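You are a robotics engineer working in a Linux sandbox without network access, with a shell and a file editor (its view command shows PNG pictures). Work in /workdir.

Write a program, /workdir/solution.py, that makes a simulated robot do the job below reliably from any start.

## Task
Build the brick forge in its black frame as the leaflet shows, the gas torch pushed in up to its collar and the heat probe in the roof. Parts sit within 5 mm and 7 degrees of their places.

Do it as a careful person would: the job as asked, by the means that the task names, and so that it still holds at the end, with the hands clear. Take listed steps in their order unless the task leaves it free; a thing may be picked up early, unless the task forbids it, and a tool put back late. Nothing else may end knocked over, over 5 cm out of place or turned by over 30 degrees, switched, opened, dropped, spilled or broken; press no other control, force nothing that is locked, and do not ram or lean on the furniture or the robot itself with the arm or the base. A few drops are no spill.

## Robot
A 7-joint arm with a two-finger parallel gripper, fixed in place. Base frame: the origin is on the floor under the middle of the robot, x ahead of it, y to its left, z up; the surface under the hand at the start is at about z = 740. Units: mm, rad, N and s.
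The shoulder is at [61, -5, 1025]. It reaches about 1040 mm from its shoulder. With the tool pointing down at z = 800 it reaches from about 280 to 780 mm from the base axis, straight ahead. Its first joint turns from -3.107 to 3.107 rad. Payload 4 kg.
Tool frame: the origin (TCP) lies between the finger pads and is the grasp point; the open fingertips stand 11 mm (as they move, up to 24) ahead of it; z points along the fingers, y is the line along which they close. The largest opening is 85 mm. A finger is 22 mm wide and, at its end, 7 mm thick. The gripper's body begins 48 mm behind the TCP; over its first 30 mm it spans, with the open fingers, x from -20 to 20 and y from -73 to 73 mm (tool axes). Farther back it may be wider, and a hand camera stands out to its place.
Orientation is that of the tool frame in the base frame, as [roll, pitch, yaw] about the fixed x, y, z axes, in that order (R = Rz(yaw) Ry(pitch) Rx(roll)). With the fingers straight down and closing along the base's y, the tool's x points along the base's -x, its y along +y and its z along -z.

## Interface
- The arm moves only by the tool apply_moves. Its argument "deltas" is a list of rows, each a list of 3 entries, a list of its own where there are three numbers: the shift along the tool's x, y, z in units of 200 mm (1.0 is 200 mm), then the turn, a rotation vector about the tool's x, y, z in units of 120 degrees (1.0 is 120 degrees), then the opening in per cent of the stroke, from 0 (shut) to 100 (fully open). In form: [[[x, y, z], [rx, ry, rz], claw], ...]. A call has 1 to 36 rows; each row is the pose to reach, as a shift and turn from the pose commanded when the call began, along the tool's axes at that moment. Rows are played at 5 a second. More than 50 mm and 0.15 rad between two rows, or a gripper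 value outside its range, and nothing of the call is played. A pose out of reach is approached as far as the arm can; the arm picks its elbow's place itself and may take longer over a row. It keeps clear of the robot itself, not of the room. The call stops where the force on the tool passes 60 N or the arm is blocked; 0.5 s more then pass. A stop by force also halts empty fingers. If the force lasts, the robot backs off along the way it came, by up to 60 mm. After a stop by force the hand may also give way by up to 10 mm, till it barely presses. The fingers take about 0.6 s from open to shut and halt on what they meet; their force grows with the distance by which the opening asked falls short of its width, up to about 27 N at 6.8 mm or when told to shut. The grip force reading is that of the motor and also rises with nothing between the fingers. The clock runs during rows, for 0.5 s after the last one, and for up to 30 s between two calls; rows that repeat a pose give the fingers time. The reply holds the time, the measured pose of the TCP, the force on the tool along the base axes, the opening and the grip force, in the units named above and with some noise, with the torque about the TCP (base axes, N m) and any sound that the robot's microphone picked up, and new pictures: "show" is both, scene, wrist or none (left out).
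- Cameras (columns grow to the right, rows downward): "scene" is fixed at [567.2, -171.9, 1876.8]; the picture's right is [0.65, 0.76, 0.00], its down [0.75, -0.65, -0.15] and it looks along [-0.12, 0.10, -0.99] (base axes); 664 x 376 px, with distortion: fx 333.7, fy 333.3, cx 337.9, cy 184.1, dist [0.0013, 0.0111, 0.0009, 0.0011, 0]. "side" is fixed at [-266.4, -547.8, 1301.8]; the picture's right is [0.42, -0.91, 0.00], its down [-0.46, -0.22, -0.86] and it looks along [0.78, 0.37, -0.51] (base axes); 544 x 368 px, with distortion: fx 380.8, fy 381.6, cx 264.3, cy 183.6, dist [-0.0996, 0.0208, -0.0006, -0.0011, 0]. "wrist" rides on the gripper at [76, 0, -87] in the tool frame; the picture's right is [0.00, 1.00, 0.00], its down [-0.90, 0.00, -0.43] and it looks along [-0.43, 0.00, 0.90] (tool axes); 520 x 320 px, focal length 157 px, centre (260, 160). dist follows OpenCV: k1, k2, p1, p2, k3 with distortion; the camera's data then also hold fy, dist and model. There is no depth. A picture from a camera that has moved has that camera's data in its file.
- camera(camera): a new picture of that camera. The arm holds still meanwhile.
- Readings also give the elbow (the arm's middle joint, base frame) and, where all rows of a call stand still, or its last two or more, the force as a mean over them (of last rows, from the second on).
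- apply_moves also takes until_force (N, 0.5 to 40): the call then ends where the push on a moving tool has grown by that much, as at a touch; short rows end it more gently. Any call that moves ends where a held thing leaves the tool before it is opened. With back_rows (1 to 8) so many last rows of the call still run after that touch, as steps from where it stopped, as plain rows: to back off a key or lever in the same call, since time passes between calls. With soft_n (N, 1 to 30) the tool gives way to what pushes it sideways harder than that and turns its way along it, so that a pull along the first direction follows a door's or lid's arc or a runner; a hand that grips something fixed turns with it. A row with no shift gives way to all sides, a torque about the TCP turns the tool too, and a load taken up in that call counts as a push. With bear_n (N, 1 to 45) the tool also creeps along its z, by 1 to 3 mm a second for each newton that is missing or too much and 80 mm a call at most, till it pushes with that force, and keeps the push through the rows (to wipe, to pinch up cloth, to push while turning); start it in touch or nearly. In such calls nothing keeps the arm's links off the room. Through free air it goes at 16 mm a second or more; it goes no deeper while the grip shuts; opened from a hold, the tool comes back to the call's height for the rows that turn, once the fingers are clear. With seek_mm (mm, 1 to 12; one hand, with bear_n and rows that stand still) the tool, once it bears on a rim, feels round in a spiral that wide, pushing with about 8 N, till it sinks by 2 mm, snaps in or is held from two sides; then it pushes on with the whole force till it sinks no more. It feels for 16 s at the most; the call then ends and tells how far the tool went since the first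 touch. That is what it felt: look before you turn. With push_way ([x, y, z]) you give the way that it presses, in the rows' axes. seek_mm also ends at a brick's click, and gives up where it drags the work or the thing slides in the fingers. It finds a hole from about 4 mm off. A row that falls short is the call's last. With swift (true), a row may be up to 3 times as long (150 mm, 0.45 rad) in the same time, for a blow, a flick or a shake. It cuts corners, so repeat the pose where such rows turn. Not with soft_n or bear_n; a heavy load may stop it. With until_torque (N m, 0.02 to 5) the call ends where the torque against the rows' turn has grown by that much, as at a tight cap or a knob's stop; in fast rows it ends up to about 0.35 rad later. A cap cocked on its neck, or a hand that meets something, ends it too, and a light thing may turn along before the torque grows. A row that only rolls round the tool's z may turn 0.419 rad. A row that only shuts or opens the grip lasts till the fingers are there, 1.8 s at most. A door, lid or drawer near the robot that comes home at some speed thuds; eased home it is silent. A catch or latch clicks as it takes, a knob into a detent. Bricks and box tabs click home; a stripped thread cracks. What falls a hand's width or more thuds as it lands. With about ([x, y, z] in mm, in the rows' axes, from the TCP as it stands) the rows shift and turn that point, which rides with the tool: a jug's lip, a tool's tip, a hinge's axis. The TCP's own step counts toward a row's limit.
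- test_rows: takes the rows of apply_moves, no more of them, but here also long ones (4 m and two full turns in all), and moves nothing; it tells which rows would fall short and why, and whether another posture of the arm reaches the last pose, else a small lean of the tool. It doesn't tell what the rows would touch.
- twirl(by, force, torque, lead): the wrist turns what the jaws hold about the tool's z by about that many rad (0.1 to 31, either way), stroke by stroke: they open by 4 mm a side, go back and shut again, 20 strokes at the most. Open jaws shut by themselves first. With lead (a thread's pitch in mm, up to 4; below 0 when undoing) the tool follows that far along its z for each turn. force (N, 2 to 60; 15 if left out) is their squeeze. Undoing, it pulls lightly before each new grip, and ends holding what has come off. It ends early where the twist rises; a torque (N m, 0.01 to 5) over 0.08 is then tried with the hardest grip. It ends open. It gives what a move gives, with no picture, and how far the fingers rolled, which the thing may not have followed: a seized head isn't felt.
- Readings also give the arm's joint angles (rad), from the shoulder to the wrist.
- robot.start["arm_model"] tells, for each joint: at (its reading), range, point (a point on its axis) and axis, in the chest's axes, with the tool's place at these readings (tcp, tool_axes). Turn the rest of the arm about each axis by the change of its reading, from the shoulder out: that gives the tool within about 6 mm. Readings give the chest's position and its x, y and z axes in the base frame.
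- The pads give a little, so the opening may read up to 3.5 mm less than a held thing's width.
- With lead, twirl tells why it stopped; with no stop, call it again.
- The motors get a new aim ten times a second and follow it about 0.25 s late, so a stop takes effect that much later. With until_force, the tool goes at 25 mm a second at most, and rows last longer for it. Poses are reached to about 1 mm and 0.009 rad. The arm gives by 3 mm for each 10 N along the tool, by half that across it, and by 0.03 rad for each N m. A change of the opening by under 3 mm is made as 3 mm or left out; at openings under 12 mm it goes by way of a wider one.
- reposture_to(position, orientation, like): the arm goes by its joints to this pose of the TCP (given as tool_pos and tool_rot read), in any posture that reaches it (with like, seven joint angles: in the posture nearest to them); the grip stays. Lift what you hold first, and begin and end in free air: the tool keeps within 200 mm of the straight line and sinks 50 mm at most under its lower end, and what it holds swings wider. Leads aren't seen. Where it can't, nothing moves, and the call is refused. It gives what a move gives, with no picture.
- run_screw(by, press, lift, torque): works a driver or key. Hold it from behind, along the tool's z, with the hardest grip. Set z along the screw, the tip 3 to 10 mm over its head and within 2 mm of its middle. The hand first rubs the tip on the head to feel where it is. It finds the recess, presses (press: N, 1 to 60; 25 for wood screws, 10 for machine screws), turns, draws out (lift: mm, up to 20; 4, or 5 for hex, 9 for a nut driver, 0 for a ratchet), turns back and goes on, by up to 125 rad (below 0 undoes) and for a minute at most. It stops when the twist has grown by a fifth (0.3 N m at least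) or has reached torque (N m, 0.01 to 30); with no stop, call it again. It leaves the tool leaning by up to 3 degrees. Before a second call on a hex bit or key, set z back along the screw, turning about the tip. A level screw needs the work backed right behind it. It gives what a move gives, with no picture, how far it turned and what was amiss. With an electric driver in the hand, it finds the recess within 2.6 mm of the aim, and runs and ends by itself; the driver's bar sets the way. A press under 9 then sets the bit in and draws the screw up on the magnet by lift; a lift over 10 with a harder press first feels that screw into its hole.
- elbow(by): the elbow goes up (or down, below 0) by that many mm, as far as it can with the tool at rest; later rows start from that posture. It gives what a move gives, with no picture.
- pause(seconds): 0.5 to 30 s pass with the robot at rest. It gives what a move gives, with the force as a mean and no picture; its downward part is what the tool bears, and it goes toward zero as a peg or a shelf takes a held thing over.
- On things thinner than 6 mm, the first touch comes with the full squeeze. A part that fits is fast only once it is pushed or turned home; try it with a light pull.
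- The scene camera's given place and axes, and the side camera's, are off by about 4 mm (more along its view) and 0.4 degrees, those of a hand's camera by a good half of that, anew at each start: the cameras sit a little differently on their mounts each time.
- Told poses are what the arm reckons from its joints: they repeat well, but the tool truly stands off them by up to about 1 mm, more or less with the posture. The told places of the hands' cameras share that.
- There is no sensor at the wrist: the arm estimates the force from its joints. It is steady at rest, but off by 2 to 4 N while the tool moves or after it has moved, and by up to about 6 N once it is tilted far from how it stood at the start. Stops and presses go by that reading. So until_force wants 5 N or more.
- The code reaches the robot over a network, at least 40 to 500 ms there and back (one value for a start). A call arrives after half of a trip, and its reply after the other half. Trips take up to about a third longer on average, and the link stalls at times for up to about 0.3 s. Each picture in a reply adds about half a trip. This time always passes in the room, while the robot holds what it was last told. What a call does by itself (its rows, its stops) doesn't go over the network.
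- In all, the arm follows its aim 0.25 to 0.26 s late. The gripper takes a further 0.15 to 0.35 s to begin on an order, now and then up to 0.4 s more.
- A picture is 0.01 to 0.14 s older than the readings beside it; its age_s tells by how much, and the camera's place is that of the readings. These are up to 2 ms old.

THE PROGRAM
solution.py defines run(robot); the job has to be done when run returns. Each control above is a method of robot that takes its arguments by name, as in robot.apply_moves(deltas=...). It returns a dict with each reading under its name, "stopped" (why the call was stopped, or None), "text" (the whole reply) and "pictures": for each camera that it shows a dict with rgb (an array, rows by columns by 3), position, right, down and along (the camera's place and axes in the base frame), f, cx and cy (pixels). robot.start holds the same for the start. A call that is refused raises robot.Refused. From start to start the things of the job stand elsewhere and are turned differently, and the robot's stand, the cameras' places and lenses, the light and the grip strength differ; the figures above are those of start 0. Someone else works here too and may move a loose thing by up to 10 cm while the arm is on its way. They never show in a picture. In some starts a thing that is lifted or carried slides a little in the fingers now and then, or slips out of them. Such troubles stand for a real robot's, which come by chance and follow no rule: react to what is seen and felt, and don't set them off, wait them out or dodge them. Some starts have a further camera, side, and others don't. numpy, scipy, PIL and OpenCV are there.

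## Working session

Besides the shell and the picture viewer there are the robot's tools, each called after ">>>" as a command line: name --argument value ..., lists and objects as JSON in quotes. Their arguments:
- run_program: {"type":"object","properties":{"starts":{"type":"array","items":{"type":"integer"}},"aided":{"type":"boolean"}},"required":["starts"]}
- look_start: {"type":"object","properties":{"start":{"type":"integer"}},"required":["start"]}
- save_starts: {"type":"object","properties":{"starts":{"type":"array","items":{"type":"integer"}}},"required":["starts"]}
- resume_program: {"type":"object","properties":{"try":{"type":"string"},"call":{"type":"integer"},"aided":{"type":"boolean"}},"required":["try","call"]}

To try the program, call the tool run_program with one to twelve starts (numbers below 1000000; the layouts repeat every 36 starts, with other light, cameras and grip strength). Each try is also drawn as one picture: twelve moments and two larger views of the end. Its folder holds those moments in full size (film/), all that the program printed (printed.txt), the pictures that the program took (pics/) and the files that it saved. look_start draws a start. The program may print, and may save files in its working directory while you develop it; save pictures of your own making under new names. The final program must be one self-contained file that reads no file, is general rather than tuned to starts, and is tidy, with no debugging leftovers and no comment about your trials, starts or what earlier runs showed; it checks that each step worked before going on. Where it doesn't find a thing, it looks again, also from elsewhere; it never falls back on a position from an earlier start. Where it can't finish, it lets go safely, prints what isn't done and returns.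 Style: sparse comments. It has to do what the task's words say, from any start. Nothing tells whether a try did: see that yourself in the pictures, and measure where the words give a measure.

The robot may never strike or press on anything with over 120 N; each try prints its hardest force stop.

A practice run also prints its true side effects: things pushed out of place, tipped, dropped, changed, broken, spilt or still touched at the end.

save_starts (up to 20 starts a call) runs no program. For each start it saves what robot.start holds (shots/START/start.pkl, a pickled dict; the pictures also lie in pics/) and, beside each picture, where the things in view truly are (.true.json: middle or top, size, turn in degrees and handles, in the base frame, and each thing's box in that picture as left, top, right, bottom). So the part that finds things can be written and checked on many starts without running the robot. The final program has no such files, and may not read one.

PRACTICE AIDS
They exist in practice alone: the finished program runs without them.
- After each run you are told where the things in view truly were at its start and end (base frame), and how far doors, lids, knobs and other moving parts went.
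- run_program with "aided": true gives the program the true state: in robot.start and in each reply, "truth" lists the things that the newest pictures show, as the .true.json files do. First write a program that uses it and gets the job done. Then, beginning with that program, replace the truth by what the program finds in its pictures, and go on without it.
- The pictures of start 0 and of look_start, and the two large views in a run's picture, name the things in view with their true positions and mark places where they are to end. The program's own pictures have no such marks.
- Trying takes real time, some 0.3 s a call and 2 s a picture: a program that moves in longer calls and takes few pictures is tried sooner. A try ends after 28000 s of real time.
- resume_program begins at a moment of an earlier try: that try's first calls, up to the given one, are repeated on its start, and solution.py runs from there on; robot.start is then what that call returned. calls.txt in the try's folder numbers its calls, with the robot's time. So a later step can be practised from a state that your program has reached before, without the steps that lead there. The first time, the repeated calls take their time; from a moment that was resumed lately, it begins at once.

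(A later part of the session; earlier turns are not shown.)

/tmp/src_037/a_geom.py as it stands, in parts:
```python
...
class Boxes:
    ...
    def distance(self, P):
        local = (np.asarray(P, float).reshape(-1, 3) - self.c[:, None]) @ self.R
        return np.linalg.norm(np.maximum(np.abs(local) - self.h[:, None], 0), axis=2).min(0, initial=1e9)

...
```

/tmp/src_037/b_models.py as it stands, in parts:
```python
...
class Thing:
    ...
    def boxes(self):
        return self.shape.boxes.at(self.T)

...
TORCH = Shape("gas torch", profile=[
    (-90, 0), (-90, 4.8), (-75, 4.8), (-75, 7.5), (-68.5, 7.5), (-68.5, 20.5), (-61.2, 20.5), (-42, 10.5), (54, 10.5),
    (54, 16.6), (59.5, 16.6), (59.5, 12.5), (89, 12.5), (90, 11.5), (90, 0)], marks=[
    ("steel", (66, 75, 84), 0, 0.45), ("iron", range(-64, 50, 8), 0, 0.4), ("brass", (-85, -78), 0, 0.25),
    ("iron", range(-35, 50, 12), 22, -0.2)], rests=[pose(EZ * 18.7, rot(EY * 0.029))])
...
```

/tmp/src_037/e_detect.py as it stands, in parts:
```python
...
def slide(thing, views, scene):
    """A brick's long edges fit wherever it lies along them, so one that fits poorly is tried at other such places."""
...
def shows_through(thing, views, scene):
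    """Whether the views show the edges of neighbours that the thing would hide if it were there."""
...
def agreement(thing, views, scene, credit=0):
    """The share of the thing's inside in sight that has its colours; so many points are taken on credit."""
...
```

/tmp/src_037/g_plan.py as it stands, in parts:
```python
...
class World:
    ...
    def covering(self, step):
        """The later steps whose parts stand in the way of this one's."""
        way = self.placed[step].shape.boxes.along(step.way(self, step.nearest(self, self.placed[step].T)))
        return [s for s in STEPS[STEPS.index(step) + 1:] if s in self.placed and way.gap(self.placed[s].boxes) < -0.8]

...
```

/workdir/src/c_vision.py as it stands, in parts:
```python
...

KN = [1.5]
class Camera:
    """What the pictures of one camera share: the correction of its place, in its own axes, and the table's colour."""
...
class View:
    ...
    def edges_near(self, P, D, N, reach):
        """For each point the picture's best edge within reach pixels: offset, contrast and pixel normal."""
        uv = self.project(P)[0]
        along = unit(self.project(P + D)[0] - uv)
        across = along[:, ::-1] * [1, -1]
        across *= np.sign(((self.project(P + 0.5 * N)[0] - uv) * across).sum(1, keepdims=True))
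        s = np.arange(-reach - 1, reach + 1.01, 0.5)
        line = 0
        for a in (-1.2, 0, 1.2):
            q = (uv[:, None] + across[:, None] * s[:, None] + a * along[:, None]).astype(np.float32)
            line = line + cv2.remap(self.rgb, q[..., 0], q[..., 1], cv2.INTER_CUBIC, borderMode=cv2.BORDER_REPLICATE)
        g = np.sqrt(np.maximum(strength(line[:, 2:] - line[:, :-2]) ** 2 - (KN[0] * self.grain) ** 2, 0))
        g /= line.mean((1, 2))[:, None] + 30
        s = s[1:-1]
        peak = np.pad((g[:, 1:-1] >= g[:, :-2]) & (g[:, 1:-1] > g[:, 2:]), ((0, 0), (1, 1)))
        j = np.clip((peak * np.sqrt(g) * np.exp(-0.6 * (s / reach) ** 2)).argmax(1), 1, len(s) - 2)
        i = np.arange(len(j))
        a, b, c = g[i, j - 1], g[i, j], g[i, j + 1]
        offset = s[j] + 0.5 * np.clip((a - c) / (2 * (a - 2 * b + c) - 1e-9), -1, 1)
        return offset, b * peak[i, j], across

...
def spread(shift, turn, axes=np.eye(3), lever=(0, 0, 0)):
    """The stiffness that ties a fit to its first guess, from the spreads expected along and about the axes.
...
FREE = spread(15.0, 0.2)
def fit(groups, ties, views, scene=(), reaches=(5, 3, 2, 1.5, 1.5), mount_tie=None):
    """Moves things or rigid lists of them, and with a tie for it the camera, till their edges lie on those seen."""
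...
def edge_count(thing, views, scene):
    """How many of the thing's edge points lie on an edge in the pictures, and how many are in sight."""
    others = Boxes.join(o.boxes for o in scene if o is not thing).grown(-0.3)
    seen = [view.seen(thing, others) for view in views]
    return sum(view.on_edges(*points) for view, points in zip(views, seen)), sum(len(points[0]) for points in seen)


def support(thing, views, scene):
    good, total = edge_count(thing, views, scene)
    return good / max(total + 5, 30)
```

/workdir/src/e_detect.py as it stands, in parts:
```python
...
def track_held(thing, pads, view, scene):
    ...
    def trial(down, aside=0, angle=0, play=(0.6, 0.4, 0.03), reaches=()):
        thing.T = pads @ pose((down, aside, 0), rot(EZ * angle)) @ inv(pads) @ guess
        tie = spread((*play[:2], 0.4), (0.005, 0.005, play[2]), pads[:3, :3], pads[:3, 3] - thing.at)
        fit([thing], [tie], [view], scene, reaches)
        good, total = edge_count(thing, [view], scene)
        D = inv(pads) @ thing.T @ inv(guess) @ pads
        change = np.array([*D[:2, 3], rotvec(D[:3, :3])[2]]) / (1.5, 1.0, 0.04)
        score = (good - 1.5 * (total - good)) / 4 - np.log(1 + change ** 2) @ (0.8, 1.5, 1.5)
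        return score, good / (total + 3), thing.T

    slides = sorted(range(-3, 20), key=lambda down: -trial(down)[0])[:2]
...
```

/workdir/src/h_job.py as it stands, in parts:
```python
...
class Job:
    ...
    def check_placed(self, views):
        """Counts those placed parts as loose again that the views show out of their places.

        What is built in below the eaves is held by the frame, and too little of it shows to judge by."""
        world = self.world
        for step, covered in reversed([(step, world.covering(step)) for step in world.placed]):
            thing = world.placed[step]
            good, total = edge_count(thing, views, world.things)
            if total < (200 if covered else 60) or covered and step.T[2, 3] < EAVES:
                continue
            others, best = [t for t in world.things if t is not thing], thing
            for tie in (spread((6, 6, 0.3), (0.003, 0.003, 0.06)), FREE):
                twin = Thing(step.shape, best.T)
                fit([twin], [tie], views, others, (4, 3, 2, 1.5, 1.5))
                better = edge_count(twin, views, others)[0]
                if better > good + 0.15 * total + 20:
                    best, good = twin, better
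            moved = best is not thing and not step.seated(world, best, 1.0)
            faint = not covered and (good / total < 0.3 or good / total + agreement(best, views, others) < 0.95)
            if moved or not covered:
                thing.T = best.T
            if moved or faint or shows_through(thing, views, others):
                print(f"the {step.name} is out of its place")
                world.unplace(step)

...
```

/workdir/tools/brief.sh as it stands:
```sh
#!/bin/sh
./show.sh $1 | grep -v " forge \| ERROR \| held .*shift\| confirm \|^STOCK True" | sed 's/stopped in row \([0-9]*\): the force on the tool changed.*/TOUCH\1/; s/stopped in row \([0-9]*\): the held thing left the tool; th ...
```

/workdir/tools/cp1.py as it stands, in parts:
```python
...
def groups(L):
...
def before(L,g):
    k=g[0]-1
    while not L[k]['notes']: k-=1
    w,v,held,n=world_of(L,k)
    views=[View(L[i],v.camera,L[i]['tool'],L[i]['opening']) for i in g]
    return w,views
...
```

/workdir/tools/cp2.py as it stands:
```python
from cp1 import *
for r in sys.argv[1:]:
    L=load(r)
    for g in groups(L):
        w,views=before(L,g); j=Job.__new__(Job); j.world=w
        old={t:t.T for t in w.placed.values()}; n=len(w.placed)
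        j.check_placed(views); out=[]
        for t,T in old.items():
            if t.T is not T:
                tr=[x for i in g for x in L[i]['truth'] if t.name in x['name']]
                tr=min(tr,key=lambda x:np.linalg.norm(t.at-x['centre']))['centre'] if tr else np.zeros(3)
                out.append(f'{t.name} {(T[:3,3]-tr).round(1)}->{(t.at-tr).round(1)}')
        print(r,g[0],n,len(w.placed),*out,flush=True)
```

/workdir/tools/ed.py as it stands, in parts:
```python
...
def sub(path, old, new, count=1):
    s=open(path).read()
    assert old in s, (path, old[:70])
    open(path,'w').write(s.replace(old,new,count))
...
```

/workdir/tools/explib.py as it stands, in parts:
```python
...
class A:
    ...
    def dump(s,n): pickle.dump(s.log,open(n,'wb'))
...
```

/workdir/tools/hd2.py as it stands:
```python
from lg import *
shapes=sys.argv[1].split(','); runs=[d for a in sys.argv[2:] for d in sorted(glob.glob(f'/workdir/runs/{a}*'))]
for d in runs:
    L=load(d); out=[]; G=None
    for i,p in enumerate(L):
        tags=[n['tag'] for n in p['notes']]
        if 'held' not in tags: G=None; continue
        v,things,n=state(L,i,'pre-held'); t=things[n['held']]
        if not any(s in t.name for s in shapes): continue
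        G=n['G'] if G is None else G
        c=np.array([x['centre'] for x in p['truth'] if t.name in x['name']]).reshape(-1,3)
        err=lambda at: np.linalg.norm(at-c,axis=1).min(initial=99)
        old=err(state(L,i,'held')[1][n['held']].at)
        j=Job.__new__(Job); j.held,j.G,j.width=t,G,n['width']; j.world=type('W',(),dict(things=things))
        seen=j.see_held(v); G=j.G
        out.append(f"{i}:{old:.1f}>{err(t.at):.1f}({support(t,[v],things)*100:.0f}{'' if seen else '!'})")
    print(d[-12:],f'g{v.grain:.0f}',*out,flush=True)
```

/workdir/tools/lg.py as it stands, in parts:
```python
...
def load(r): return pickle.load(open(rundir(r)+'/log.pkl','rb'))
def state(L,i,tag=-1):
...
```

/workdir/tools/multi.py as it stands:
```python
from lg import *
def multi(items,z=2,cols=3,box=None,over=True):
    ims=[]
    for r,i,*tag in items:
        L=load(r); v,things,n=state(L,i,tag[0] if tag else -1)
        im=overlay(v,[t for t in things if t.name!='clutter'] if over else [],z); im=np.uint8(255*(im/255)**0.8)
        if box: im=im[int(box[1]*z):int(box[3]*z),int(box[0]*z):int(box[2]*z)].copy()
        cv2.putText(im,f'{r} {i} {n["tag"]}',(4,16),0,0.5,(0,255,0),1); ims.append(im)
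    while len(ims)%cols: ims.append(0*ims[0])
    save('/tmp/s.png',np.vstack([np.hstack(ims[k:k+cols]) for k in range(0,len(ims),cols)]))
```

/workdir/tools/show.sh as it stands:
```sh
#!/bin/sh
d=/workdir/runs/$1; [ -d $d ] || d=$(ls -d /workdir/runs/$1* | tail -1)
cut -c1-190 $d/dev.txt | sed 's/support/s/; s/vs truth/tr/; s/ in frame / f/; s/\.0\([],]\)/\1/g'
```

View /tmp/s.png

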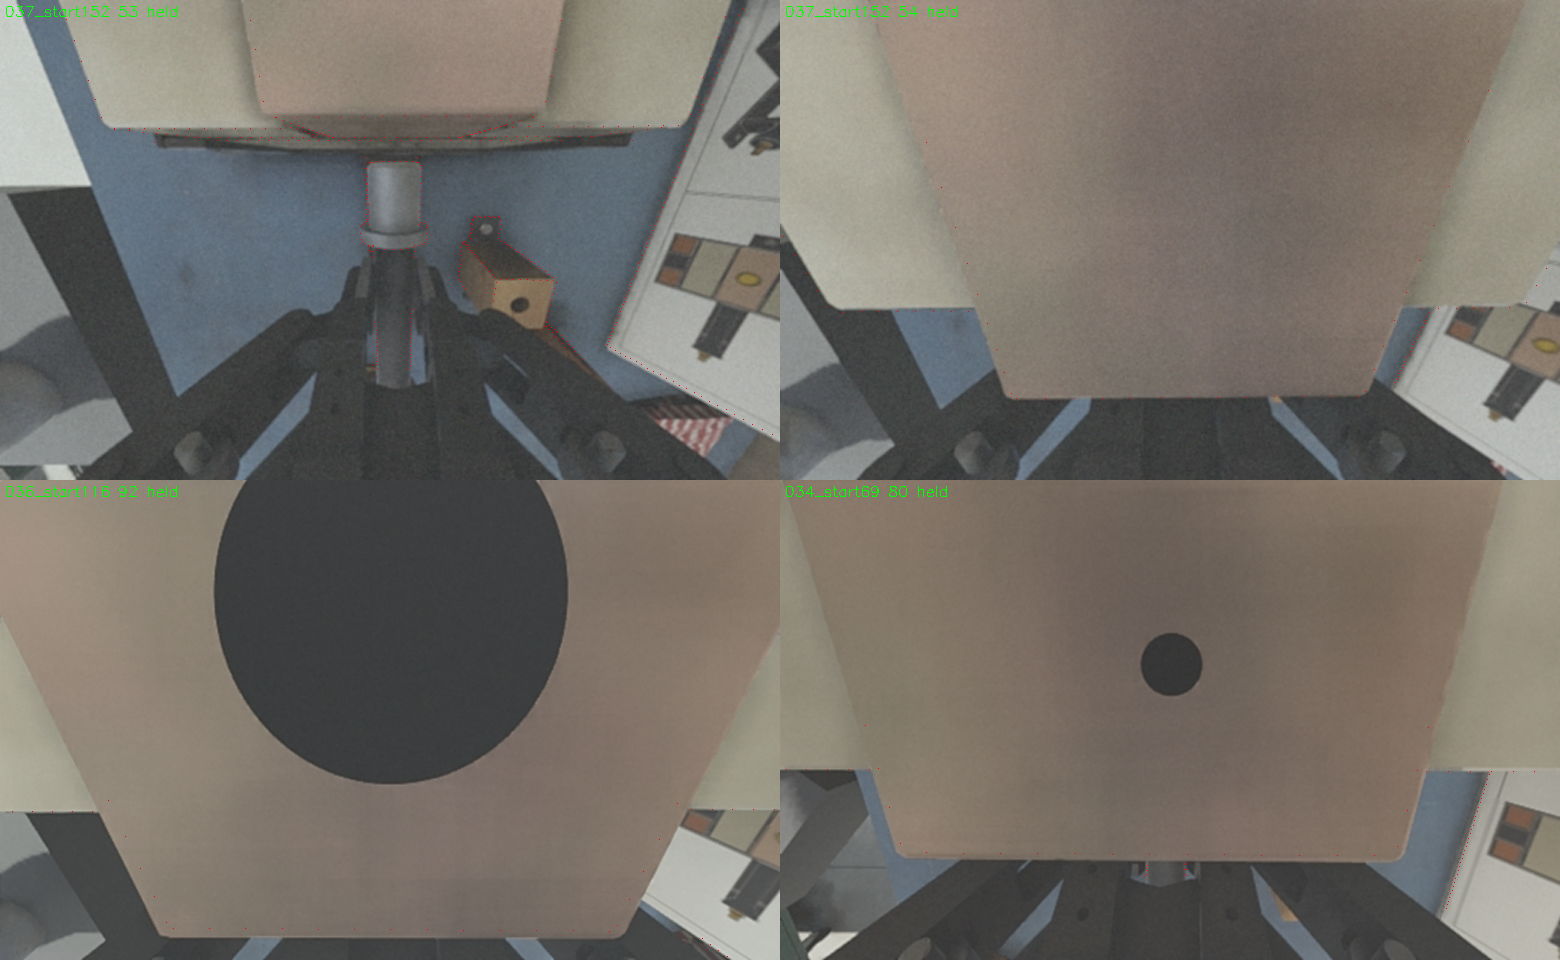

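```bash
cd /workdir/tools; cat cp1.py; python3 - 037_start155 < cp1.py 2>&1 | head -40;  python3 - 037_start155 < cp2.py; python3 - <<'E'
from lg import *
L=load('037_start155'); v,things,n=state(L,59)
t=[t for t in things if t.shape is TORCH][0]
print(support(t,[v],things),shows_through(t,[v],things),agreement(t,[v],things))
E
```

```text
from lg import *
def through_counts(thing, views, scene):
    others, good, total = [t for t in scene if t is not thing], 0, 0
    for other in (t for t in others if t.shape.colour and np.linalg.norm(t.at - thing.at) < 160):
        screen = Boxes.join(t.boxes for t in others if t is not other).grown(-0.3)
        for view in views:
            P, D, N = view.seen(other, screen)
            hidden = thing.boxes.grown(-4).hide(view.T[:3, 3], P)
            good, total = good + view.on_edges(P[hidden], D[hidden], N[hidden]), total + hidden.sum()
    return good,total
def groups(L):
    idx=[i for i,p in enumerate(L) if any(n['tag']=='placed' for n in p['notes'])]
    out=[]
    for i in idx:
        T=[n for n in L[i]['notes'] if n['tag']=='placed'][0]
        key=str([(a,b.round(3).tolist()) for a,b,_ in T['things']])
        if out and out[-1][0]==key and i==out[-1][1][-1]+1: out[-1][1].append(i)
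        else: out.append((key,[i]))
    return [g for _,g in out]
def before(L,g):
    k=g[0]-1
    while not L[k]['notes']: k-=1
    w,v,held,n=world_of(L,k)
    views=[View(L[i],v.camera,L[i]['tool'],L[i]['opening']) for i in g]
    return w,views
if __name__=='__main__':
  for r in sys.argv[1:]:
    L=load(r)
    for g in groups(L):
        w,views=before(L,g); print(r,g)
        for step,thing in w.placed.items():
            good,total=edge_count(thing,views,w.things); others=[t for t in w.things if t is not thing]
            if total<60: continue
            found=Finder(views,w.table,w.half,others).best_of([Thing(step.shape,thing.T)])
            tr=[x for i in g for x in L[i]['truth'] if thing.name in x['name']]
            tr=min(tr,key=lambda x:np.linalg.norm(thing.at-x['centre']))['centre'] if tr else np.zeros(3)
            s=f'   {step.name:20s} {good}/{total} agree {agreement(thing,views,others):.2f} through {through_counts(thing,views,others)} err {np.abs(step.error(w,thing)).max(0).round(1)} tr {(thing.at-tr).round(1)}'
            if found: s+=f' | found {support(found[0],views,others):.2f} vs {support(thing,views,others):.2f} err {np.abs(step.error(w,found[0])).max(0).round(1)} tr {(found[0].at-tr).round(1)}'
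            print(s.replace('np.int64',''))
037_start155 [61, 62, 63, 64, 65, 66, 67, 68]
   plain wall           62/152 agree 0.58 through ((11), (70)) err [0.5 0.9 0.6] tr [-0.6 -0.7 -0.5]
   drilled wall         142/240 agree 0.91 through ((23), (184)) err [0.9 0.9 0.8] tr [ 0.1 -1.1  0.1]
   back roof brick      365/443 agree 0.95 through ((27), (474)) err [1.2 0.7 0.3] tr [ 0.1 -1.3 -0.5] | found 0.84 vs 0.81 err [1.1 0.2 1. ] tr [ 0.  -0.9  0.3]
   front roof brick     427/558 agree 0.96 through ((33), (335)) err [0.8 0.7 0.8] tr [-0.3  0.5 -0.1] | found 0.86 vs 0.76 err [0.8 1.9 0.8] tr [ 0.3 -0.7 -0.1]
   drilled roof brick   394/767 agree 0.84 through ((134), (620)) err [0.2 0.2 0.5] tr [  0.2 -31.    0. ]
   gas torch            232/1016 agree 0.68 through ((76), (186)) err [1.9 0.3 0.4] tr [ 2.5 66.5 13.9]
037_start155 [91, 92, 93, 94, 95, 96, 97, 98]
   plain wall           70/168 agree 0.62 through ((12), (56)) err [0.5 0.9 0.6] tr [-0.2 -0.7 -0.3]
   drilled wall         91/202 agree 0.89 through ((12), (106)) err [0.9 0.9 0.8] tr [ 0.7 -1.2  0.4]
   back roof brick      482/578 agree 0.95 through ((35), (738)) err [1.2 0.7 0.3] tr [ 0.7 -1.2 -0.2] | found 0.84 vs 0.83 err [0.9 0.4 0.7] tr [ 0.2 -0.8  0.3]
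   front roof brick     582/720 agree 0.96 through ((31), (513)) err [0.8 0.7 0.8] tr [0.3 0.3 0.1] | found 0.84 vs 0.80 err [1.3 1.5 0.7] tr [ 0.2 -0.6  0.1]
   drilled roof brick   513/980 agree 0.83 through ((172), (874)) err [0.2 0.2 0.5] tr [  0.8 -31.    0.3]
   gas torch            233/786 agree 0.71 through ((39), (104)) err [1.9 0.3 0.4] tr [ 3.4 66.5 14.2]
037_start155 [117, 118, 119, 120, 121, 122, 123, 124]
   plain wall           75/169 agree 0.59 through ((21), (56)) err [0.5 0.9 0.6] tr [ 0.5 -1.5 -0.1]
   drilled wall         102/223 agree 0.85 through ((15), (106)) err [0.9 0.9 0.8] tr [ 1.  -2.   0.5]
   back roof brick      393/566 agree 0.95 through ((35), (705)) err [1.2 0.7 0.3] tr [ 1.1 -2.3 -0.1] | found 0.86 vs 0.69 err [0.5 1.1 0.4] tr [ 0.3 -0.9  0.2]
   front roof brick     590/728 agree 0.95 through ((17), (509)) err [0.8 0.7 0.8] tr [ 0.7 -0.2  0.3] | found 0.85 vs 0.80 err [1.7 1.  0.3] tr [ 0.1 -0.6 -0.1]
   drilled roof brick   522/986 agree 0.82 through ((175), (909)) err [0.2 0.2 0.5] tr [  1.2 -31.9   0.4]
   gas torch            256/807 agree 0.72 through ((41), (108)) err [1.9 0.3 0.4] tr [ 3.2 65.7 14.3]
037_start155 [143, 144, 145, 146, 147, 148, 149, 150]
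   plain wall           74/181 agree 0.64 through ((20), (56)) err [0.5 0.9 0.6] tr [-0.3 -2.2 -0.2]
   drilled wall         77/201 agree 0.84 through ((10), (106)) err [0.9 0.9 0.8] tr [ 0.4 -2.7  0.5]
   back roof brick      388/616 agree 0.95 through ((31), (751)) err [1.2 0.7 0.3] tr [ 0.4 -2.9 -0.1] | found 0.81 vs 0.62 err [1.2 1.6 0.7] tr [ 0.3 -0.9  0.2]
   front roof brick     593/716 agree 0.95 through ((19), (503)) err [0.8 0.7 0.8] tr [ 0.  -1.   0.2] | found 0.82 vs 0.82 err [0.8 0.2 0.3] tr [ 0.2 -0.6 -0. ]
   drilled roof brick   507/974 agree 0.82 through ((132), (860)) err [0.2 0.2 0.5] tr [  0.5 -32.5   0.4]
   gas torch            229/775 agree 0.72 through ((44), (107)) err [1.9 0.3 0.4] tr [ 2.8 65.  14.2]
037_start155 [169, 170, 171, 172, 173, 174, 175, 176]
   plain wall           76/170 agree 0.58 through ((20), (56)) err [0.5 0.9 0.6] tr [ 0.7 -1.8 -0.1]
   drilled wall         100/221 agree 0.91 through ((17), (107)) err [0.9 0.9 0.8] tr [ 1.1 -2.3  0.6]
   back roof brick      310/564 agree 0.94 through ((33), (711)) err [1.2 0.7 0.3] tr [ 1.3 -2.6 -0. ] | found 0.86 vs 0.54 err [0.6 1.3 0.6] tr [ 0.3 -0.9  0.3]
   front roof brick     567/732 agree 0.95 through ((15), (511)) err [0.8 0.7 0.8] tr [ 0.9 -0.5  0.3] | found 0.88 vs 0.77 err [2.  0.9 0.8] tr [ 0.2 -0.7  0.2]
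   drilled roof brick   482/987 agree 0.83 through ((174), (914)) err [0.2 0.2 0.5] tr [  1.3 -32.1   0.5]
   gas torch            265/813 agree 0.73 through ((40), (115)) err [1.9 0.3 0.4] tr [ 3.3 65.4 14.4]
037_start155 [195, 196, 197, 198, 199, 200, 201, 202]
   plain wall           98/181 agree 0.64 through ((20), (56)) err [0.5 0.9 0.6] tr [-0.2 -2.4 -0.2]
   drilled wall         73/201 agree 0.86 through ((10), (107)) err [0.9 0.9 0.8] tr [ 0.4 -2.8  0.5]
   back roof brick      349/613 agree 0.95 through ((39), (751)) err [1.2 0.7 0.3] tr [ 0.5 -3.1 -0.1] | found 0.81 vs 0.56 err [1.3 1.8 0.6] tr [ 0.3 -0.8  0.1]
   front roof brick     611/716 agree 0.95 through ((19), (500)) err [0.8 0.7 0.8] tr [ 0.1 -1.2  0.2] | found 0.84 vs 0.85 err [1.1 0.3 0.6] tr [ 0.3 -0.8 -0. ]
the gas torch is out of its place
037_start155 61 8 7
the gas torch is out of its place
037_start155 91 8 7
037_start155 117 8 8
the gas torch is out of its place
037_start155 143 8 7
037_start155 169 8 8
037_start155 195 8 8
037_start155 221 8 8
0.22875816993464052 False 0.7697521754673549
```

```bash
cd /workdir/tools; cat > cp3.py <<'E'
from cp1 import *
rows=[]
for d in [d for a in sys.argv[2:] for d in sorted(glob.glob(f'/workdir/runs/{a}*'))]:
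    L=load(d)
    for g in groups(L)[:4]:
        w,views=before(L,g)
        for step,thing in w.placed.items():
            others=[t for t in w.things if t is not thing]
            good,total=edge_count(thing,views,w.things)
            if total<60: continue
            best,g0=thing,good
            for tie in (spread((6, 6, 0.3), (0.003, 0.003, 0.06)), FREE):
                twin = Thing(step.shape, best.T)
                fit([twin], [tie], views, others, (4, 3, 2, 1.5, 1.5))
                better = edge_count(twin, views, others)[0]
                if better > good + 0.15 * total + 20: best, good = twin, better
            tr=[x for i in g for x in L[i]['truth'] if thing.name in x['name']]
            e=min([np.linalg.norm(thing.at-x['centre']) for x in tr],default=99)
            tw=Thing(step.shape,best.T); slide(tw,views,others)
            rows.append((d[-12:],g[0],step.name,bool(w.covering(step)),total,g0/total,good/total,agreement(best,views,others),e,np.linalg.norm(tw.at-best.at)))
pickle.dump(rows,open(sys.argv[1],'wb'))
E
(python3 - /tmp/a.pkl 037 035 < cp3.py &  python3 - /tmp/b.pkl 034 036 < cp3.py; wait); python3 - <<'E'
import pickle,numpy as np
R=pickle.load(open('/tmp/a.pkl','rb'))+pickle.load(open('/tmp/b.pkl','rb'))
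for name in dict.fromkeys(r[2] for r in R):
  for cov in (False,True):
    X=np.array([r[4:] for r in R if r[2]==name and r[3]==cov and r[8]<6])
    if len(X): print(name.ljust(19),int(cov),len(X),'total',np.percentile(X[:,0],[0,50]).round(),'share',np.percentile(X[:,2],[0,5,50]).round(2),'agree',np.percentile(X[:,3],[0,5,50]).round(2),'sum',(X[:,2]+X[:,3]).min().round(2),'slid',X[:,5].max().round())
for r in R:
    if r[8]>=6 and r[8]<99: print([round(float(x),2) if not isinstance(x,str) else x for x in r])
E
```

```text
hearth slab         0 13 total [265. 355.] share [0.69 0.72 0.87] agree [0.88 0.88 0.93] sum 1.58 slid 0.0
hearth slab         1 8 total [ 73. 176.] share [0.31 0.43 0.7 ] agree [0.67 0.71 0.9 ] sum 0.98 slid 0.0
plain wall          0 13 total [554. 774.] share [0.92 0.94 0.95] agree [0.93 0.93 0.95] sum 1.85 slid 0.0
plain wall          1 22 total [ 64. 153.] share [0.41 0.41 0.76] agree [0.58 0.6  0.86] sum 0.99 slid 37.0
drilled wall        0 11 total [572. 617.] share [0.87 0.88 0.94] agree [0.94 0.95 0.96] sum 1.82 slid 0.0
drilled wall        1 19 total [ 69. 200.] share [0.45 0.46 0.79] agree [0.62 0.7  0.88] sum 1.13 slid 38.0
back roof brick     0 2 total [717. 729.] share [0.88 0.88 0.89] agree [0.96 0.96 0.97] sum 1.85 slid 0.0
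back roof brick     1 45 total [195. 265.] share [0.61 0.7  0.81] agree [0.92 0.95 0.96] sum 1.56 slid 0.0
front roof brick    1 45 total [189. 250.] share [0.77 0.79 0.9 ] agree [0.9  0.93 0.96] sum 1.72 slid 0.0
drilled roof brick  0 2 total [744. 816.] share [0.9  0.9  0.91] agree [0.93 0.93 0.93] sum 1.83 slid 0.0
drilled roof brick  1 39 total [311. 344.] share [0.79 0.85 0.91] agree [0.89 0.91 0.94] sum 1.74 slid 0.0
gas torch           0 40 total [146. 216.] share [0.73 0.74 0.89] agree [0.86 0.9  0.95] sum 1.66 slid 0.0
heat probe          0 39 total [110. 113.] share [0.6  0.64 0.86] agree [0.8  0.82 0.89] sum 1.47 slid 0.0
left door           0 37 total [60. 96.] share [0.76 0.78 0.88] agree [0.87 0.91 0.96] sum 1.7 slid 0.0
right door          0 34 total [ 83. 123.] share [0.68 0.78 0.87] agree [0.82 0.89 0.95] sum 1.5 slid 0.0
back brick          0 2 total [361. 404.] share [0.88 0.88 0.91] agree [0.93 0.93 0.94] sum 1.84 slid 0.0
['037_start155', 61.0, 'drilled roof brick', 0.0, 767.0, 0.51, 0.51, 0.84, 30.99, 30.29]
['037_start155', 61.0, 'gas torch', 0.0, 1016.0, 0.23, 0.23, 0.68, 68.03, 0.0]
['037_start155', 91.0, 'drilled roof brick', 0.0, 980.0, 0.52, 0.52, 0.83, 31.06, 30.39]
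['037_start155', 91.0, 'gas torch', 0.0, 786.0, 0.3, 0.3, 0.71, 68.07, 0.0]
['037_start155', 117.0, 'drilled roof brick', 0.0, 986.0, 0.53, 0.53, 0.82, 31.88, 31.35]
['037_start155', 117.0, 'gas torch', 0.0, 807.0, 0.32, 0.32, 0.72, 67.31, 0.0]
['037_start155', 143.0, 'drilled roof brick', 0.0, 974.0, 0.52, 0.52, 0.82, 32.54, 31.96]
['037_start155', 143.0, 'gas torch', 0.0, 775.0, 0.3, 0.3, 0.72, 66.6, 0.0]
['036_start131', 106.0, 'front roof brick', 0.0, 836.0, 0.2, 0.2, 0.72, 48.35, 0.0]
```

```bash
cd /workdir/tools; python3 - <<'E'
from ed import *
sub(C,'KN = [1.5]\n','')
sub(C,'(KN[0] * self.grain)','(1.5 * self.grain)')
sub(C,'''"""For each point the picture's best edge within reach pixels: offset, contrast and pixel normal."""''','''"""For each point the picture's best edge within reach pixels: offset, contrast over the grain, and normal."""''')
sub(H,'''                fit([twin], [tie], views, others, (4, 3, 2, 1.5, 1.5))
''','''                fit([twin], [tie], views, others, (4, 3, 2, 1.5, 1.5))
                slide(twin, views, others)
''')
sub(H,'(good / total < 0.3 or good / total + agreement(best, views, others) < 0.95)','(good / total < 0.42 or good / total + agreement(best, views, others) < 1.2)')
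sub(E,'''        return score, good / (total + 3), thing.T
''','''        gripped = thing.boxes.distance(pads[:3, 3])[0] < (7 if thing.shape.is_round else 14)
        return (score, good / (total + 3), thing.T) if gripped else (-np.inf, 0, thing.T)
''')
E
cd ..; awk 'length>120' src/*.py; grep -n "def distance" -A8 src/a_geom.py; cd tools; python3 - 037_start155 036_start131 037_start131 037_start146 037_start149 < cp2.py | cut -c1-150;  python3 - 'door,probe,back brick' 037_start131 037_start146 037_start140 037_start152 036_start116 < hd2.py
```

```text
128:    def distance(self, P):
129-        local = (np.asarray(P, float).reshape(-1, 3) - self.c[:, None]) @ self.R
130-        return np.linalg.norm(np.maximum(np.abs(local) - self.h[:, None], 0), axis=2).min(0, initial=1e9)
131-
132-    def entry(self, eye, P):
133-        """How far along the way from the eye to each point, as a share of it, the first box begins."""
134-        o = (eye - self.c[:, None]) @ self.R
135-        d = (P - eye) @ self.R
136-        d = np.where(np.abs(d) < 1e-9, 1e-9, d)
the gas torch is out of its place
the drilled roof brick is out of its place
037_start155 61 8 6 drilled roof brick [  0.2 -31.    0. ]->[ 0.6 -0.7  0.3]
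the gas torch is out of its place
the drilled roof brick is out of its place
037_start155 91 8 6 drilled roof brick [  0.8 -31.    0.3]->[ 0.5 -0.6  0.6]
the gas torch is out of its place
the drilled roof brick is out of its place
037_start155 117 8 6 drilled roof brick [  1.2 -31.9   0.4]->[ 0.6 -0.5  0.5]
the gas torch is out of its place
the drilled roof brick is out of its place
037_start155 143 8 6 drilled roof brick [  0.5 -32.5   0.4]->[ 0.5 -0.6  0.7]
the gas torch is out of its place
the drilled roof brick is out of its place
037_start155 169 8 6 drilled roof brick [  1.3 -32.1   0.5]->[ 0.6 -0.8  0.6]
the gas torch is out of its place
the drilled roof brick is out of its place
037_start155 195 8 6 drilled roof brick [  0.6 -32.7   0.4]->[ 0.6 -0.6  0.7]
the gas torch is out of its place
the drilled roof brick is out of its place
037_start155 221 8 6 drilled roof brick [  0.5 -32.6   0.3]->[ 0.7 -0.7  0.7]
036_start131 76 10 10
the front roof brick is out of its place
036_start131 106 4 3
036_start131 159 3 3
036_start131 204 3 3
036_start131 235 3 3
036_start131 266 3 3
036_start131 297 3 3
036_start131 328 3 3
037_start131 9 0 0
037_start131 18 0 0
037_start131 66 3 3
037_start131 126 11 11 heat probe [0.5 1.9 0.2]->[ 0.8 -0.2  0.1]
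037_start146 93 9 9 heat probe [ 0.1 -0.9 -0. ]->[ 0.1  0.3 -0.1]
037_start146 113 11 11
037_start149 104 11 11
037_start131 g3 54:0.5>0.5(90) 64:0.9>0.9(87) 65:0.3>0.3(92) 75:1.0>1.0(90) 76:0.7>0.7(93) 77:0.8>0.8(93) 78:0.7>0.7(80) 109:1.1>1.2(90) 110:1.5>0.9(93) 111:1.2>1.0(90) 112:1.1>0.6(85) 115:0.7>0.7(94) 116:0.9>0.9(94) 117:0.6>0.6(90) 118:0.7>0.7(33) 121:1.1>1.1(91) 122:1.0>1.0(90) 123:1.6>1.6(94) 124:1.0>1.0(40)
037_start146 g4 27:1.7>1.7(88) 28:1.6>1.6(90) 29:1.1>1.1(87) 30:0.9>0.9(78) 70:0.7>0.7(87) 71:0.7>0.6(91) 72:0.5>0.5(88) 73:1.0>1.0(79) 76:0.6>0.6(74) 77:0.6>0.6(84) 78:0.6>0.6(84) 79:4.3>4.3(75) 80:1.7>1.8(81) 81:8.5>1.9(58) 82:0.8>1.6(84) 83:4.2>4.1(72) 84:3.5>0.6(84) 85:4.0>7.4(78) 86:2.0>1.1(84) 87:3.3>3.5(80) 88:0.9>1.1(81) 89:7.7>7.9(77) 90:1.5>1.5(84) 91:6.0>7.7(84) 92:2.6>2.7(77) 102:0.6>0.6(94) 103:0.4>0.4(92) 104:2.2>2.2(87) 105:2.5>2.5(33) 108:0.7>0.7(94) 109:1.1>1.1(83) 110:1.3>1.3(86) 111:1.3>1.3(33)
037_start140 g8 27:0.7>0.7(93) 28:0.7>0.7(92) 29:0.7>1.0(87) 30:1.0>1.1(79) 57:1.2>1.2(93) 58:0.6>0.6(94) 59:0.5>0.4(90) 60:0.9>0.7(82) 63:1.0>1.0(77) 64:1.2>1.4(85) 65:1.6>1.8(82) 66:1.1>1.4(80) 69:0.8>1.0(85) 70:0.8>0.5(87) 71:1.7>1.4(82) 72:1.3>1.1(33)
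037_start152 g7 27:1.4>0.9(83) 28:0.6>0.6(87) 29:0.3>0.3(84) 30:0.7>0.7(77) 57:2.1>0.9(87) 58:2.2>1.0(85) 59:0.9>0.6(88) 60:0.9>0.6(79) 63:0.9>1.2(82) 64:0.6>1.1(88) 65:0.8>1.2(93) 66:1.2>1.2(89) 69:0.5>0.5(93) 70:0.5>0.5(91) 71:1.0>2.0(79) 72:0.7>1.6(33)
036_start116 g3 27:1.0>1.0(86) 28:0.7>0.7(93) 29:1.2>1.2(87) 30:0.9>0.9(72) 95:0.9>0.9(89) 96:0.2>0.2(93) 97:0.5>0.5(93) 98:0.8>0.8(82) 101:1.0>1.0(87) 102:0.5>0.6(84) 103:1.4>1.4(91) 104:1.2>1.0(88) 107:0.9>2.2(90) 108:2.4>2.8(90) 123:0.6>0.6(50) 124:0.7>0.7(93) 125:1.2>1.2(93) 126:1.4>1.4(40)
```

```bash
cd /workdir/tools; ./brief.sh 037_start131 | head -40; ./show.sh 037_start146 | grep -B12 -A3 TROUBLE | cut -c1-150 | head -70
```

```text
  ANYWHERE heat probe ('[471,-11,750]', '[-0.13,0,0.99]', np.float64(0.87), 'tr [1.1,1.1,0.4] tilt 82')
  ANYWHERE gas torch ('[547,-214,775]', '[0.03,0,1]', np.float64(0.87), 'tr [2.2,1.1,-1.3] tilt 0')
FRAME [575.7,110.6,740] 0.07 moved [-0.1,-0.9,-0] mount [0.8,1.4,-1.1,-1.8,-2.7,-0.2]
MOVE hearth slab -> hearth slab c2.5 w55.0 o63 G [0,0,17] z [-0,0.08,-1] @145
   t93 play 7 jaws 63/63.7 [8] off [-0.4,0.6,8.5] [8,2,-1] F [0,-1,2] TOUCH7
TROUBLE the fingers met something on their way to the hearth slab
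PLACED
  NOT STAYING hearth slab [564,287,751] 0.08 0.55
MOVE hearth slab -> hearth slab c5.7 w55.0 o73 G [0,0,21] z [-0.03,0.29,-0.96] @235
   t166 play 1 jaws 0/0.0  off [4.7,-2.6,13.1] [8,9,5] F [1,-1,1] LEFT1 
TROUBLE the fingers did not close on the hearth slab
PLACED
  NOT STAYING wall [591,368,778] 0.50 0.89
  NOT STAYING hearth slab [619,300,751] 0.10 0.56
MOVE wall -> aside c0.4 w32.0 o58 G [0,0,33] z [0,0,-1] @309
MOVE hearth slab -> hearth slab c0.9 w55.0 o81 G [0,0,17] z [-0,-0,-1] @394
MOVE wall -> plain wall c0.4 w32.0 o58 G [0,0,33] z [0,0,-1] @478
MOVE wall -> drilled wall c0.5 w32.0 o58 G [-2,0,33] z [0.07,0.23,-0.97] @559
MOVE back -> back c0.4 w32.0 o58 G [0,0,25] z [0,0,-1] @638
   t438 play 8 jaws 0/0.0  off [0.3,0.2,-8.7] [1,-2,4] F [1,-1,-1] LEFT8 
TROUBLE the back has slipped out of the fingers
MOVE back -> back c0.4 w32.0 o58 G [0,0,25] z [0,0,-1] @739
   t523 play 8 jaws 0/0.0  off [0.8,-0.6,0.4] [-0,3,1] F [0,0,-0] LEFT8 ['heard: thud']
TROUBLE the back has slipped out of the fingers
PLACED 0.79 0.94 0.95
MOVE back -> back c0.4 w32.0 o58 G [0,0,25] z [0,0,-1] @840
MOVE roof -> back roof c0.6 w48.0 o74 G [0,0,17] z [-0,0,-1] @902
MOVE roof -> front roof c0.4 w48.0 o74 G [0,0,9] z [-0,-0,-1] @958
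MOVE drilled roof -> drilled roof c0.9 w52.0 o78 G [0,0,33] z [-0,-0,-1] @1024
MOVE gas torch -> aside c0.4 w21 o47 G [10,0,11] z [-0,0.03,-1] @1096
   t778 play 1 jaws 0/20.8 [6] off [0.4,0.2,2] [-2,2,3] F [-0,-0,-2] TOUCH1
MOVE gas torch -> gas torch c0.2 w21 o47 G [27,0,11] z [-0.03,0.21,-0.98] @1151
MOVE heat probe -> heat probe c1.1 w28 o46 G [-47,-0,16] z [0.39,-0.34,-0.85] @1204
MOVE door -> left door c1.0 w40.0 o66 G [7,0,43] z [0.06,-0.1,-0.99] @1255
MOVE door -> right door c2.7 w40.0 o48 G [-9,0,53] z [-0.03,0.24,-0.97] @1304
PLACED 0.00 0.56 0.72 0.53 0.81 0.86 0.90 0.86 0.89 0.84 0.92
END @1390
  #26 confirm back brick [485.8,230.4,769.7] moved [0.4,0.5,-0] s 0.87 colour 0.98 tr [0.8,1.4,-0.3] tilt 0
  #27 held back brick shift [-0,-0.3,-0.7] turn [-0,3,-1] s 0.88 tr [-0.1,1.4,-0.9] tilt 0 f[-89,119.7,29.1]
  #28 held back brick shift [-0,0.1,0.3] turn [0,-3,-1] s 0.90 tr [0.4,1.2,-1] tilt 0 f[-89.5,119.4,129.1]
  #29 held back brick shift [-0.2,0.1,0.2] turn [1,-1,-0] s 0.87 tr [0.1,1.1,-0.1] tilt 0 f[54,0.2,133.9]
  #29 forge [0.09,0.01,0.03] -0.4
  #30 held back brick shift [-0.2,0.1,0.4] turn [0,1,-0] s 0.78 tr [0,0.9,-0] tilt 0 f[60.9,-0,66]
  #30 ERROR back brick mean [0.9,-0,0.2] max [0.9,0.1,0.3] tr [0,0.9,-0] tilt 0
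  #31 ERROR back brick mean [0.9,0.2,-0.1] max [1.1,0.3,0.1] tr [0,0.1,-0.3] tilt 0
  #31 ERROR back brick mean [0.9,0.2,-0.1] max [1.1,0.3,0.1] tr [0,0.1,-0.3] tilt 0
MOVE roof brick -> back roof brick cost 0.7 width 48.0 open 74 G [0,-3,17] z [0.01,0.24,-0.97] real 352
  #32 confirm roof brick [614.1,511.7,756] moved [-0.3,-0.6,-0] s 0.94 colour 0.97 tr [0.1,-0.3,-0] tilt 0
   t258 play 1 jaws 0/0.0  off [-0.5,-0.8,-0.7] [-2,-1,2] F [-1,-2,-1]  
TROUBLE the fingers did not close on the roof brick
  NOT STAYING roof brick [614,512,756] 0.06 0.23
STOCK True 7 ['leafl', 'probe', 'torch', 'clutt', 'clutt', 'clutt', 'clutt'] holes crown [[0.01,0.51],[1.39,1.35]]
MOVE roof brick -> back roof brick cost 0.6 width 48.0 open 74 G [0,0,17] z [0,0,-1] real 450
--
   t671 play 4 jaws 0/40.0 [9] off [-0.8,-0,11.8] [11,6,-1] F [-2,-3,-2] stopped in row 3: the force on the tool changed by as much a 
  #87 held door brick shift [2.2,-0.1,-1.5] turn [0,-48,-0] s 0.80 tr [2.8,0.3,-1.8] tilt 2 f[-95.4,40.7,64.3]
  #87 ERROR left door mean [1.6,0.2,9.3] max [3.6,0.3,10.1] tr [2.8,0.3,-1.8] tilt 2
  #88 held door brick shift [-2.4,0.1,1.8] turn [0,74,-0] s 0.81 tr [0.5,0.6,0.5] tilt 3 f[-103.7,41,85.6]
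  #88 forge [0.05,0.11,-0.03] -0.6
  #89 held door brick shift [1.8,-0.1,-0.3] turn [0,-182,0] s 0.79 tr [7.4,0.8,2] tilt 1 f[-89.9,39.1,57.1]
  #89 ERROR left door mean [7.1,-1.4,2.1] max [15,1.5,5.8] tr [7.4,0.8,2] tilt 1
  #90 held door brick shift [-1.5,0,0.6] turn [0,193,-0] s 0.84 tr [0.9,1,0.7] tilt 1 f[-104.3,38.3,84.8]
  #90 forge [0.08,0.14,-0.03] -0.4
   t689 play 4 jaws 0/40.0 [9] off [0.1,-0.3,15.4] [3,5,5] F [-2,-2,-1] stopped in row 3: the force on the tool changed by as much a 
  #91 held door brick shift [1.7,0,-0.4] turn [-0,-171,0] s 0.78 tr [5.9,0,1.2] tilt 0 f[-90.5,43.1,70.3]
  #91 ERROR left door mean [6.5,2.6,15.3] max [14,2.8,18.8] tr [5.9,0,1.2] tilt 0
TROUBLE the left door does not go into its place
  #92 held door brick shift [-0.4,-0.2,-1.9] turn [0,140,-1] s 0.77 tr [-0.1,-1.4,-2.2] tilt 10 f[-130.6,218.7,137.9]
  #100 ERROR heat probe mean [0.2,-0.1,0.1] max [0.3,0.1,0.1] tr [0.1,0.3,-0] tilt 0
PLACED 0.71 0.88 0.77 0.00 0.91 0.87 0.86 0.92 0.88
```

```bash
cd /workdir/tools; ./show.sh 037_start146 | sed -n '/#75 /,/#86 forge/p' | cut -c1-150; python3 - <<'E'
from multi import *
r='037_start146'
multi([(r,78,'held'),(r,79,'held'),(r,81,'held'),(r,89,'held')],2,2)
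E
```

```text
  #75 confirm door brick [643.5,219.6,781] moved [0,-0.4,0] s 0.76 colour 0.98 tr [0.5,0.6,-0] tilt 0
  #76 held door brick shift [0.3,0.2,0.1] turn [-0,-9,1] s 0.74 tr [0.4,-0.4,0.1] tilt 0 f[67.8,109,40.9]
  #77 held door brick shift [-0.1,0.3,-0.1] turn [-0,3,1] s 0.84 tr [0.5,0.1,0.1] tilt 0 f[67.9,109.5,140]
  #78 held door brick shift [-0,0.1,-0.1] turn [-0,0,0] s 0.84 tr [0.2,0.3,0.5] tilt 0 f[-104.4,40.6,85.4]
  #78 forge [-0.21,0.17,-0.03] -0.1
  #79 held door brick shift [2.7,-0.1,-1.6] turn [-0,-138,0] s 0.74 tr [4.2,0.4,-0.9] tilt 0 f[-92.2,40.6,54]
  #79 ERROR left door mean [4.8,0.1,-1] max [10.6,0.1,3.6] tr [4.2,0.4,-0.9] tilt 0
  #80 held door brick shift [-2.3,-0.1,2.1] turn [-0,105,-0] s 0.81 tr [1.7,-0.2,0.3] tilt 0 f[-102.7,39.9,85.2]
  #80 forge [-0.15,-0.11,-0.02] -0.6
  #81 held door brick shift [1.9,0.1,-0.4] turn [-0,-191,0] s 0.74 tr [8.3,-0.1,1.9] tilt 2 f[-90,39.1,56.8]
  #81 ERROR left door mean [7,-1.4,1.8] max [15.1,1.5,5.7] tr [8.3,-0.1,1.9] tilt 2
  #82 held door brick shift [-1.5,0.1,-0] turn [-0,192,0] s 0.81 tr [0.5,0.6,-0.2] tilt 1 f[-103.8,39.8,84.7]
  #82 forge [0.1,-0.08,-0.04] 0.2
  #83 held door brick shift [1.6,-0.1,-0.4] turn [-0,-108,0] s 0.72 tr [4.1,0.1,-0.1] tilt 1 f[-93.2,41.4,54.9]
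  #83 ERROR left door mean [3.8,0.9,-0.1] max [8.4,1.1,2.2] tr [4.1,0.1,-0.1] tilt 1
  #84 held door brick shift [-1.3,-0.1,1.2] turn [1,29,0] s 0.68 tr [3.4,0.4,0.6] tilt 1 f[-101,41.8,86.6]
  #84 forge [-0.02,0.03,-0.04] 0.5
   t662 play 4 jaws 0/40.0 [9] off [0.7,0.1,12.8] [-1,1,-2] F [1,-1,-2] stopped in row 3: the force on the tool changed by as much a 
  #85 held door brick shift [0.7,0.1,-0.7] turn [-0,-10,1] s 0.68 tr [3.9,0.1,-0.5] tilt 6 f[-97.4,41.5,65.5]
  #85 ERROR left door mean [-0.4,1,10.5] max [0.9,1.1,10.7] tr [3.9,0.1,-0.5] tilt 6
  #86 held door brick shift [-1.5,-0,0.7] turn [-0,68,-0] s 0.84 tr [2,0.4,-0.2] tilt 6 f[-106.3,40.7,84.8]
  #86 forge [-0.12,-0.04,-0.04] 0.4
```

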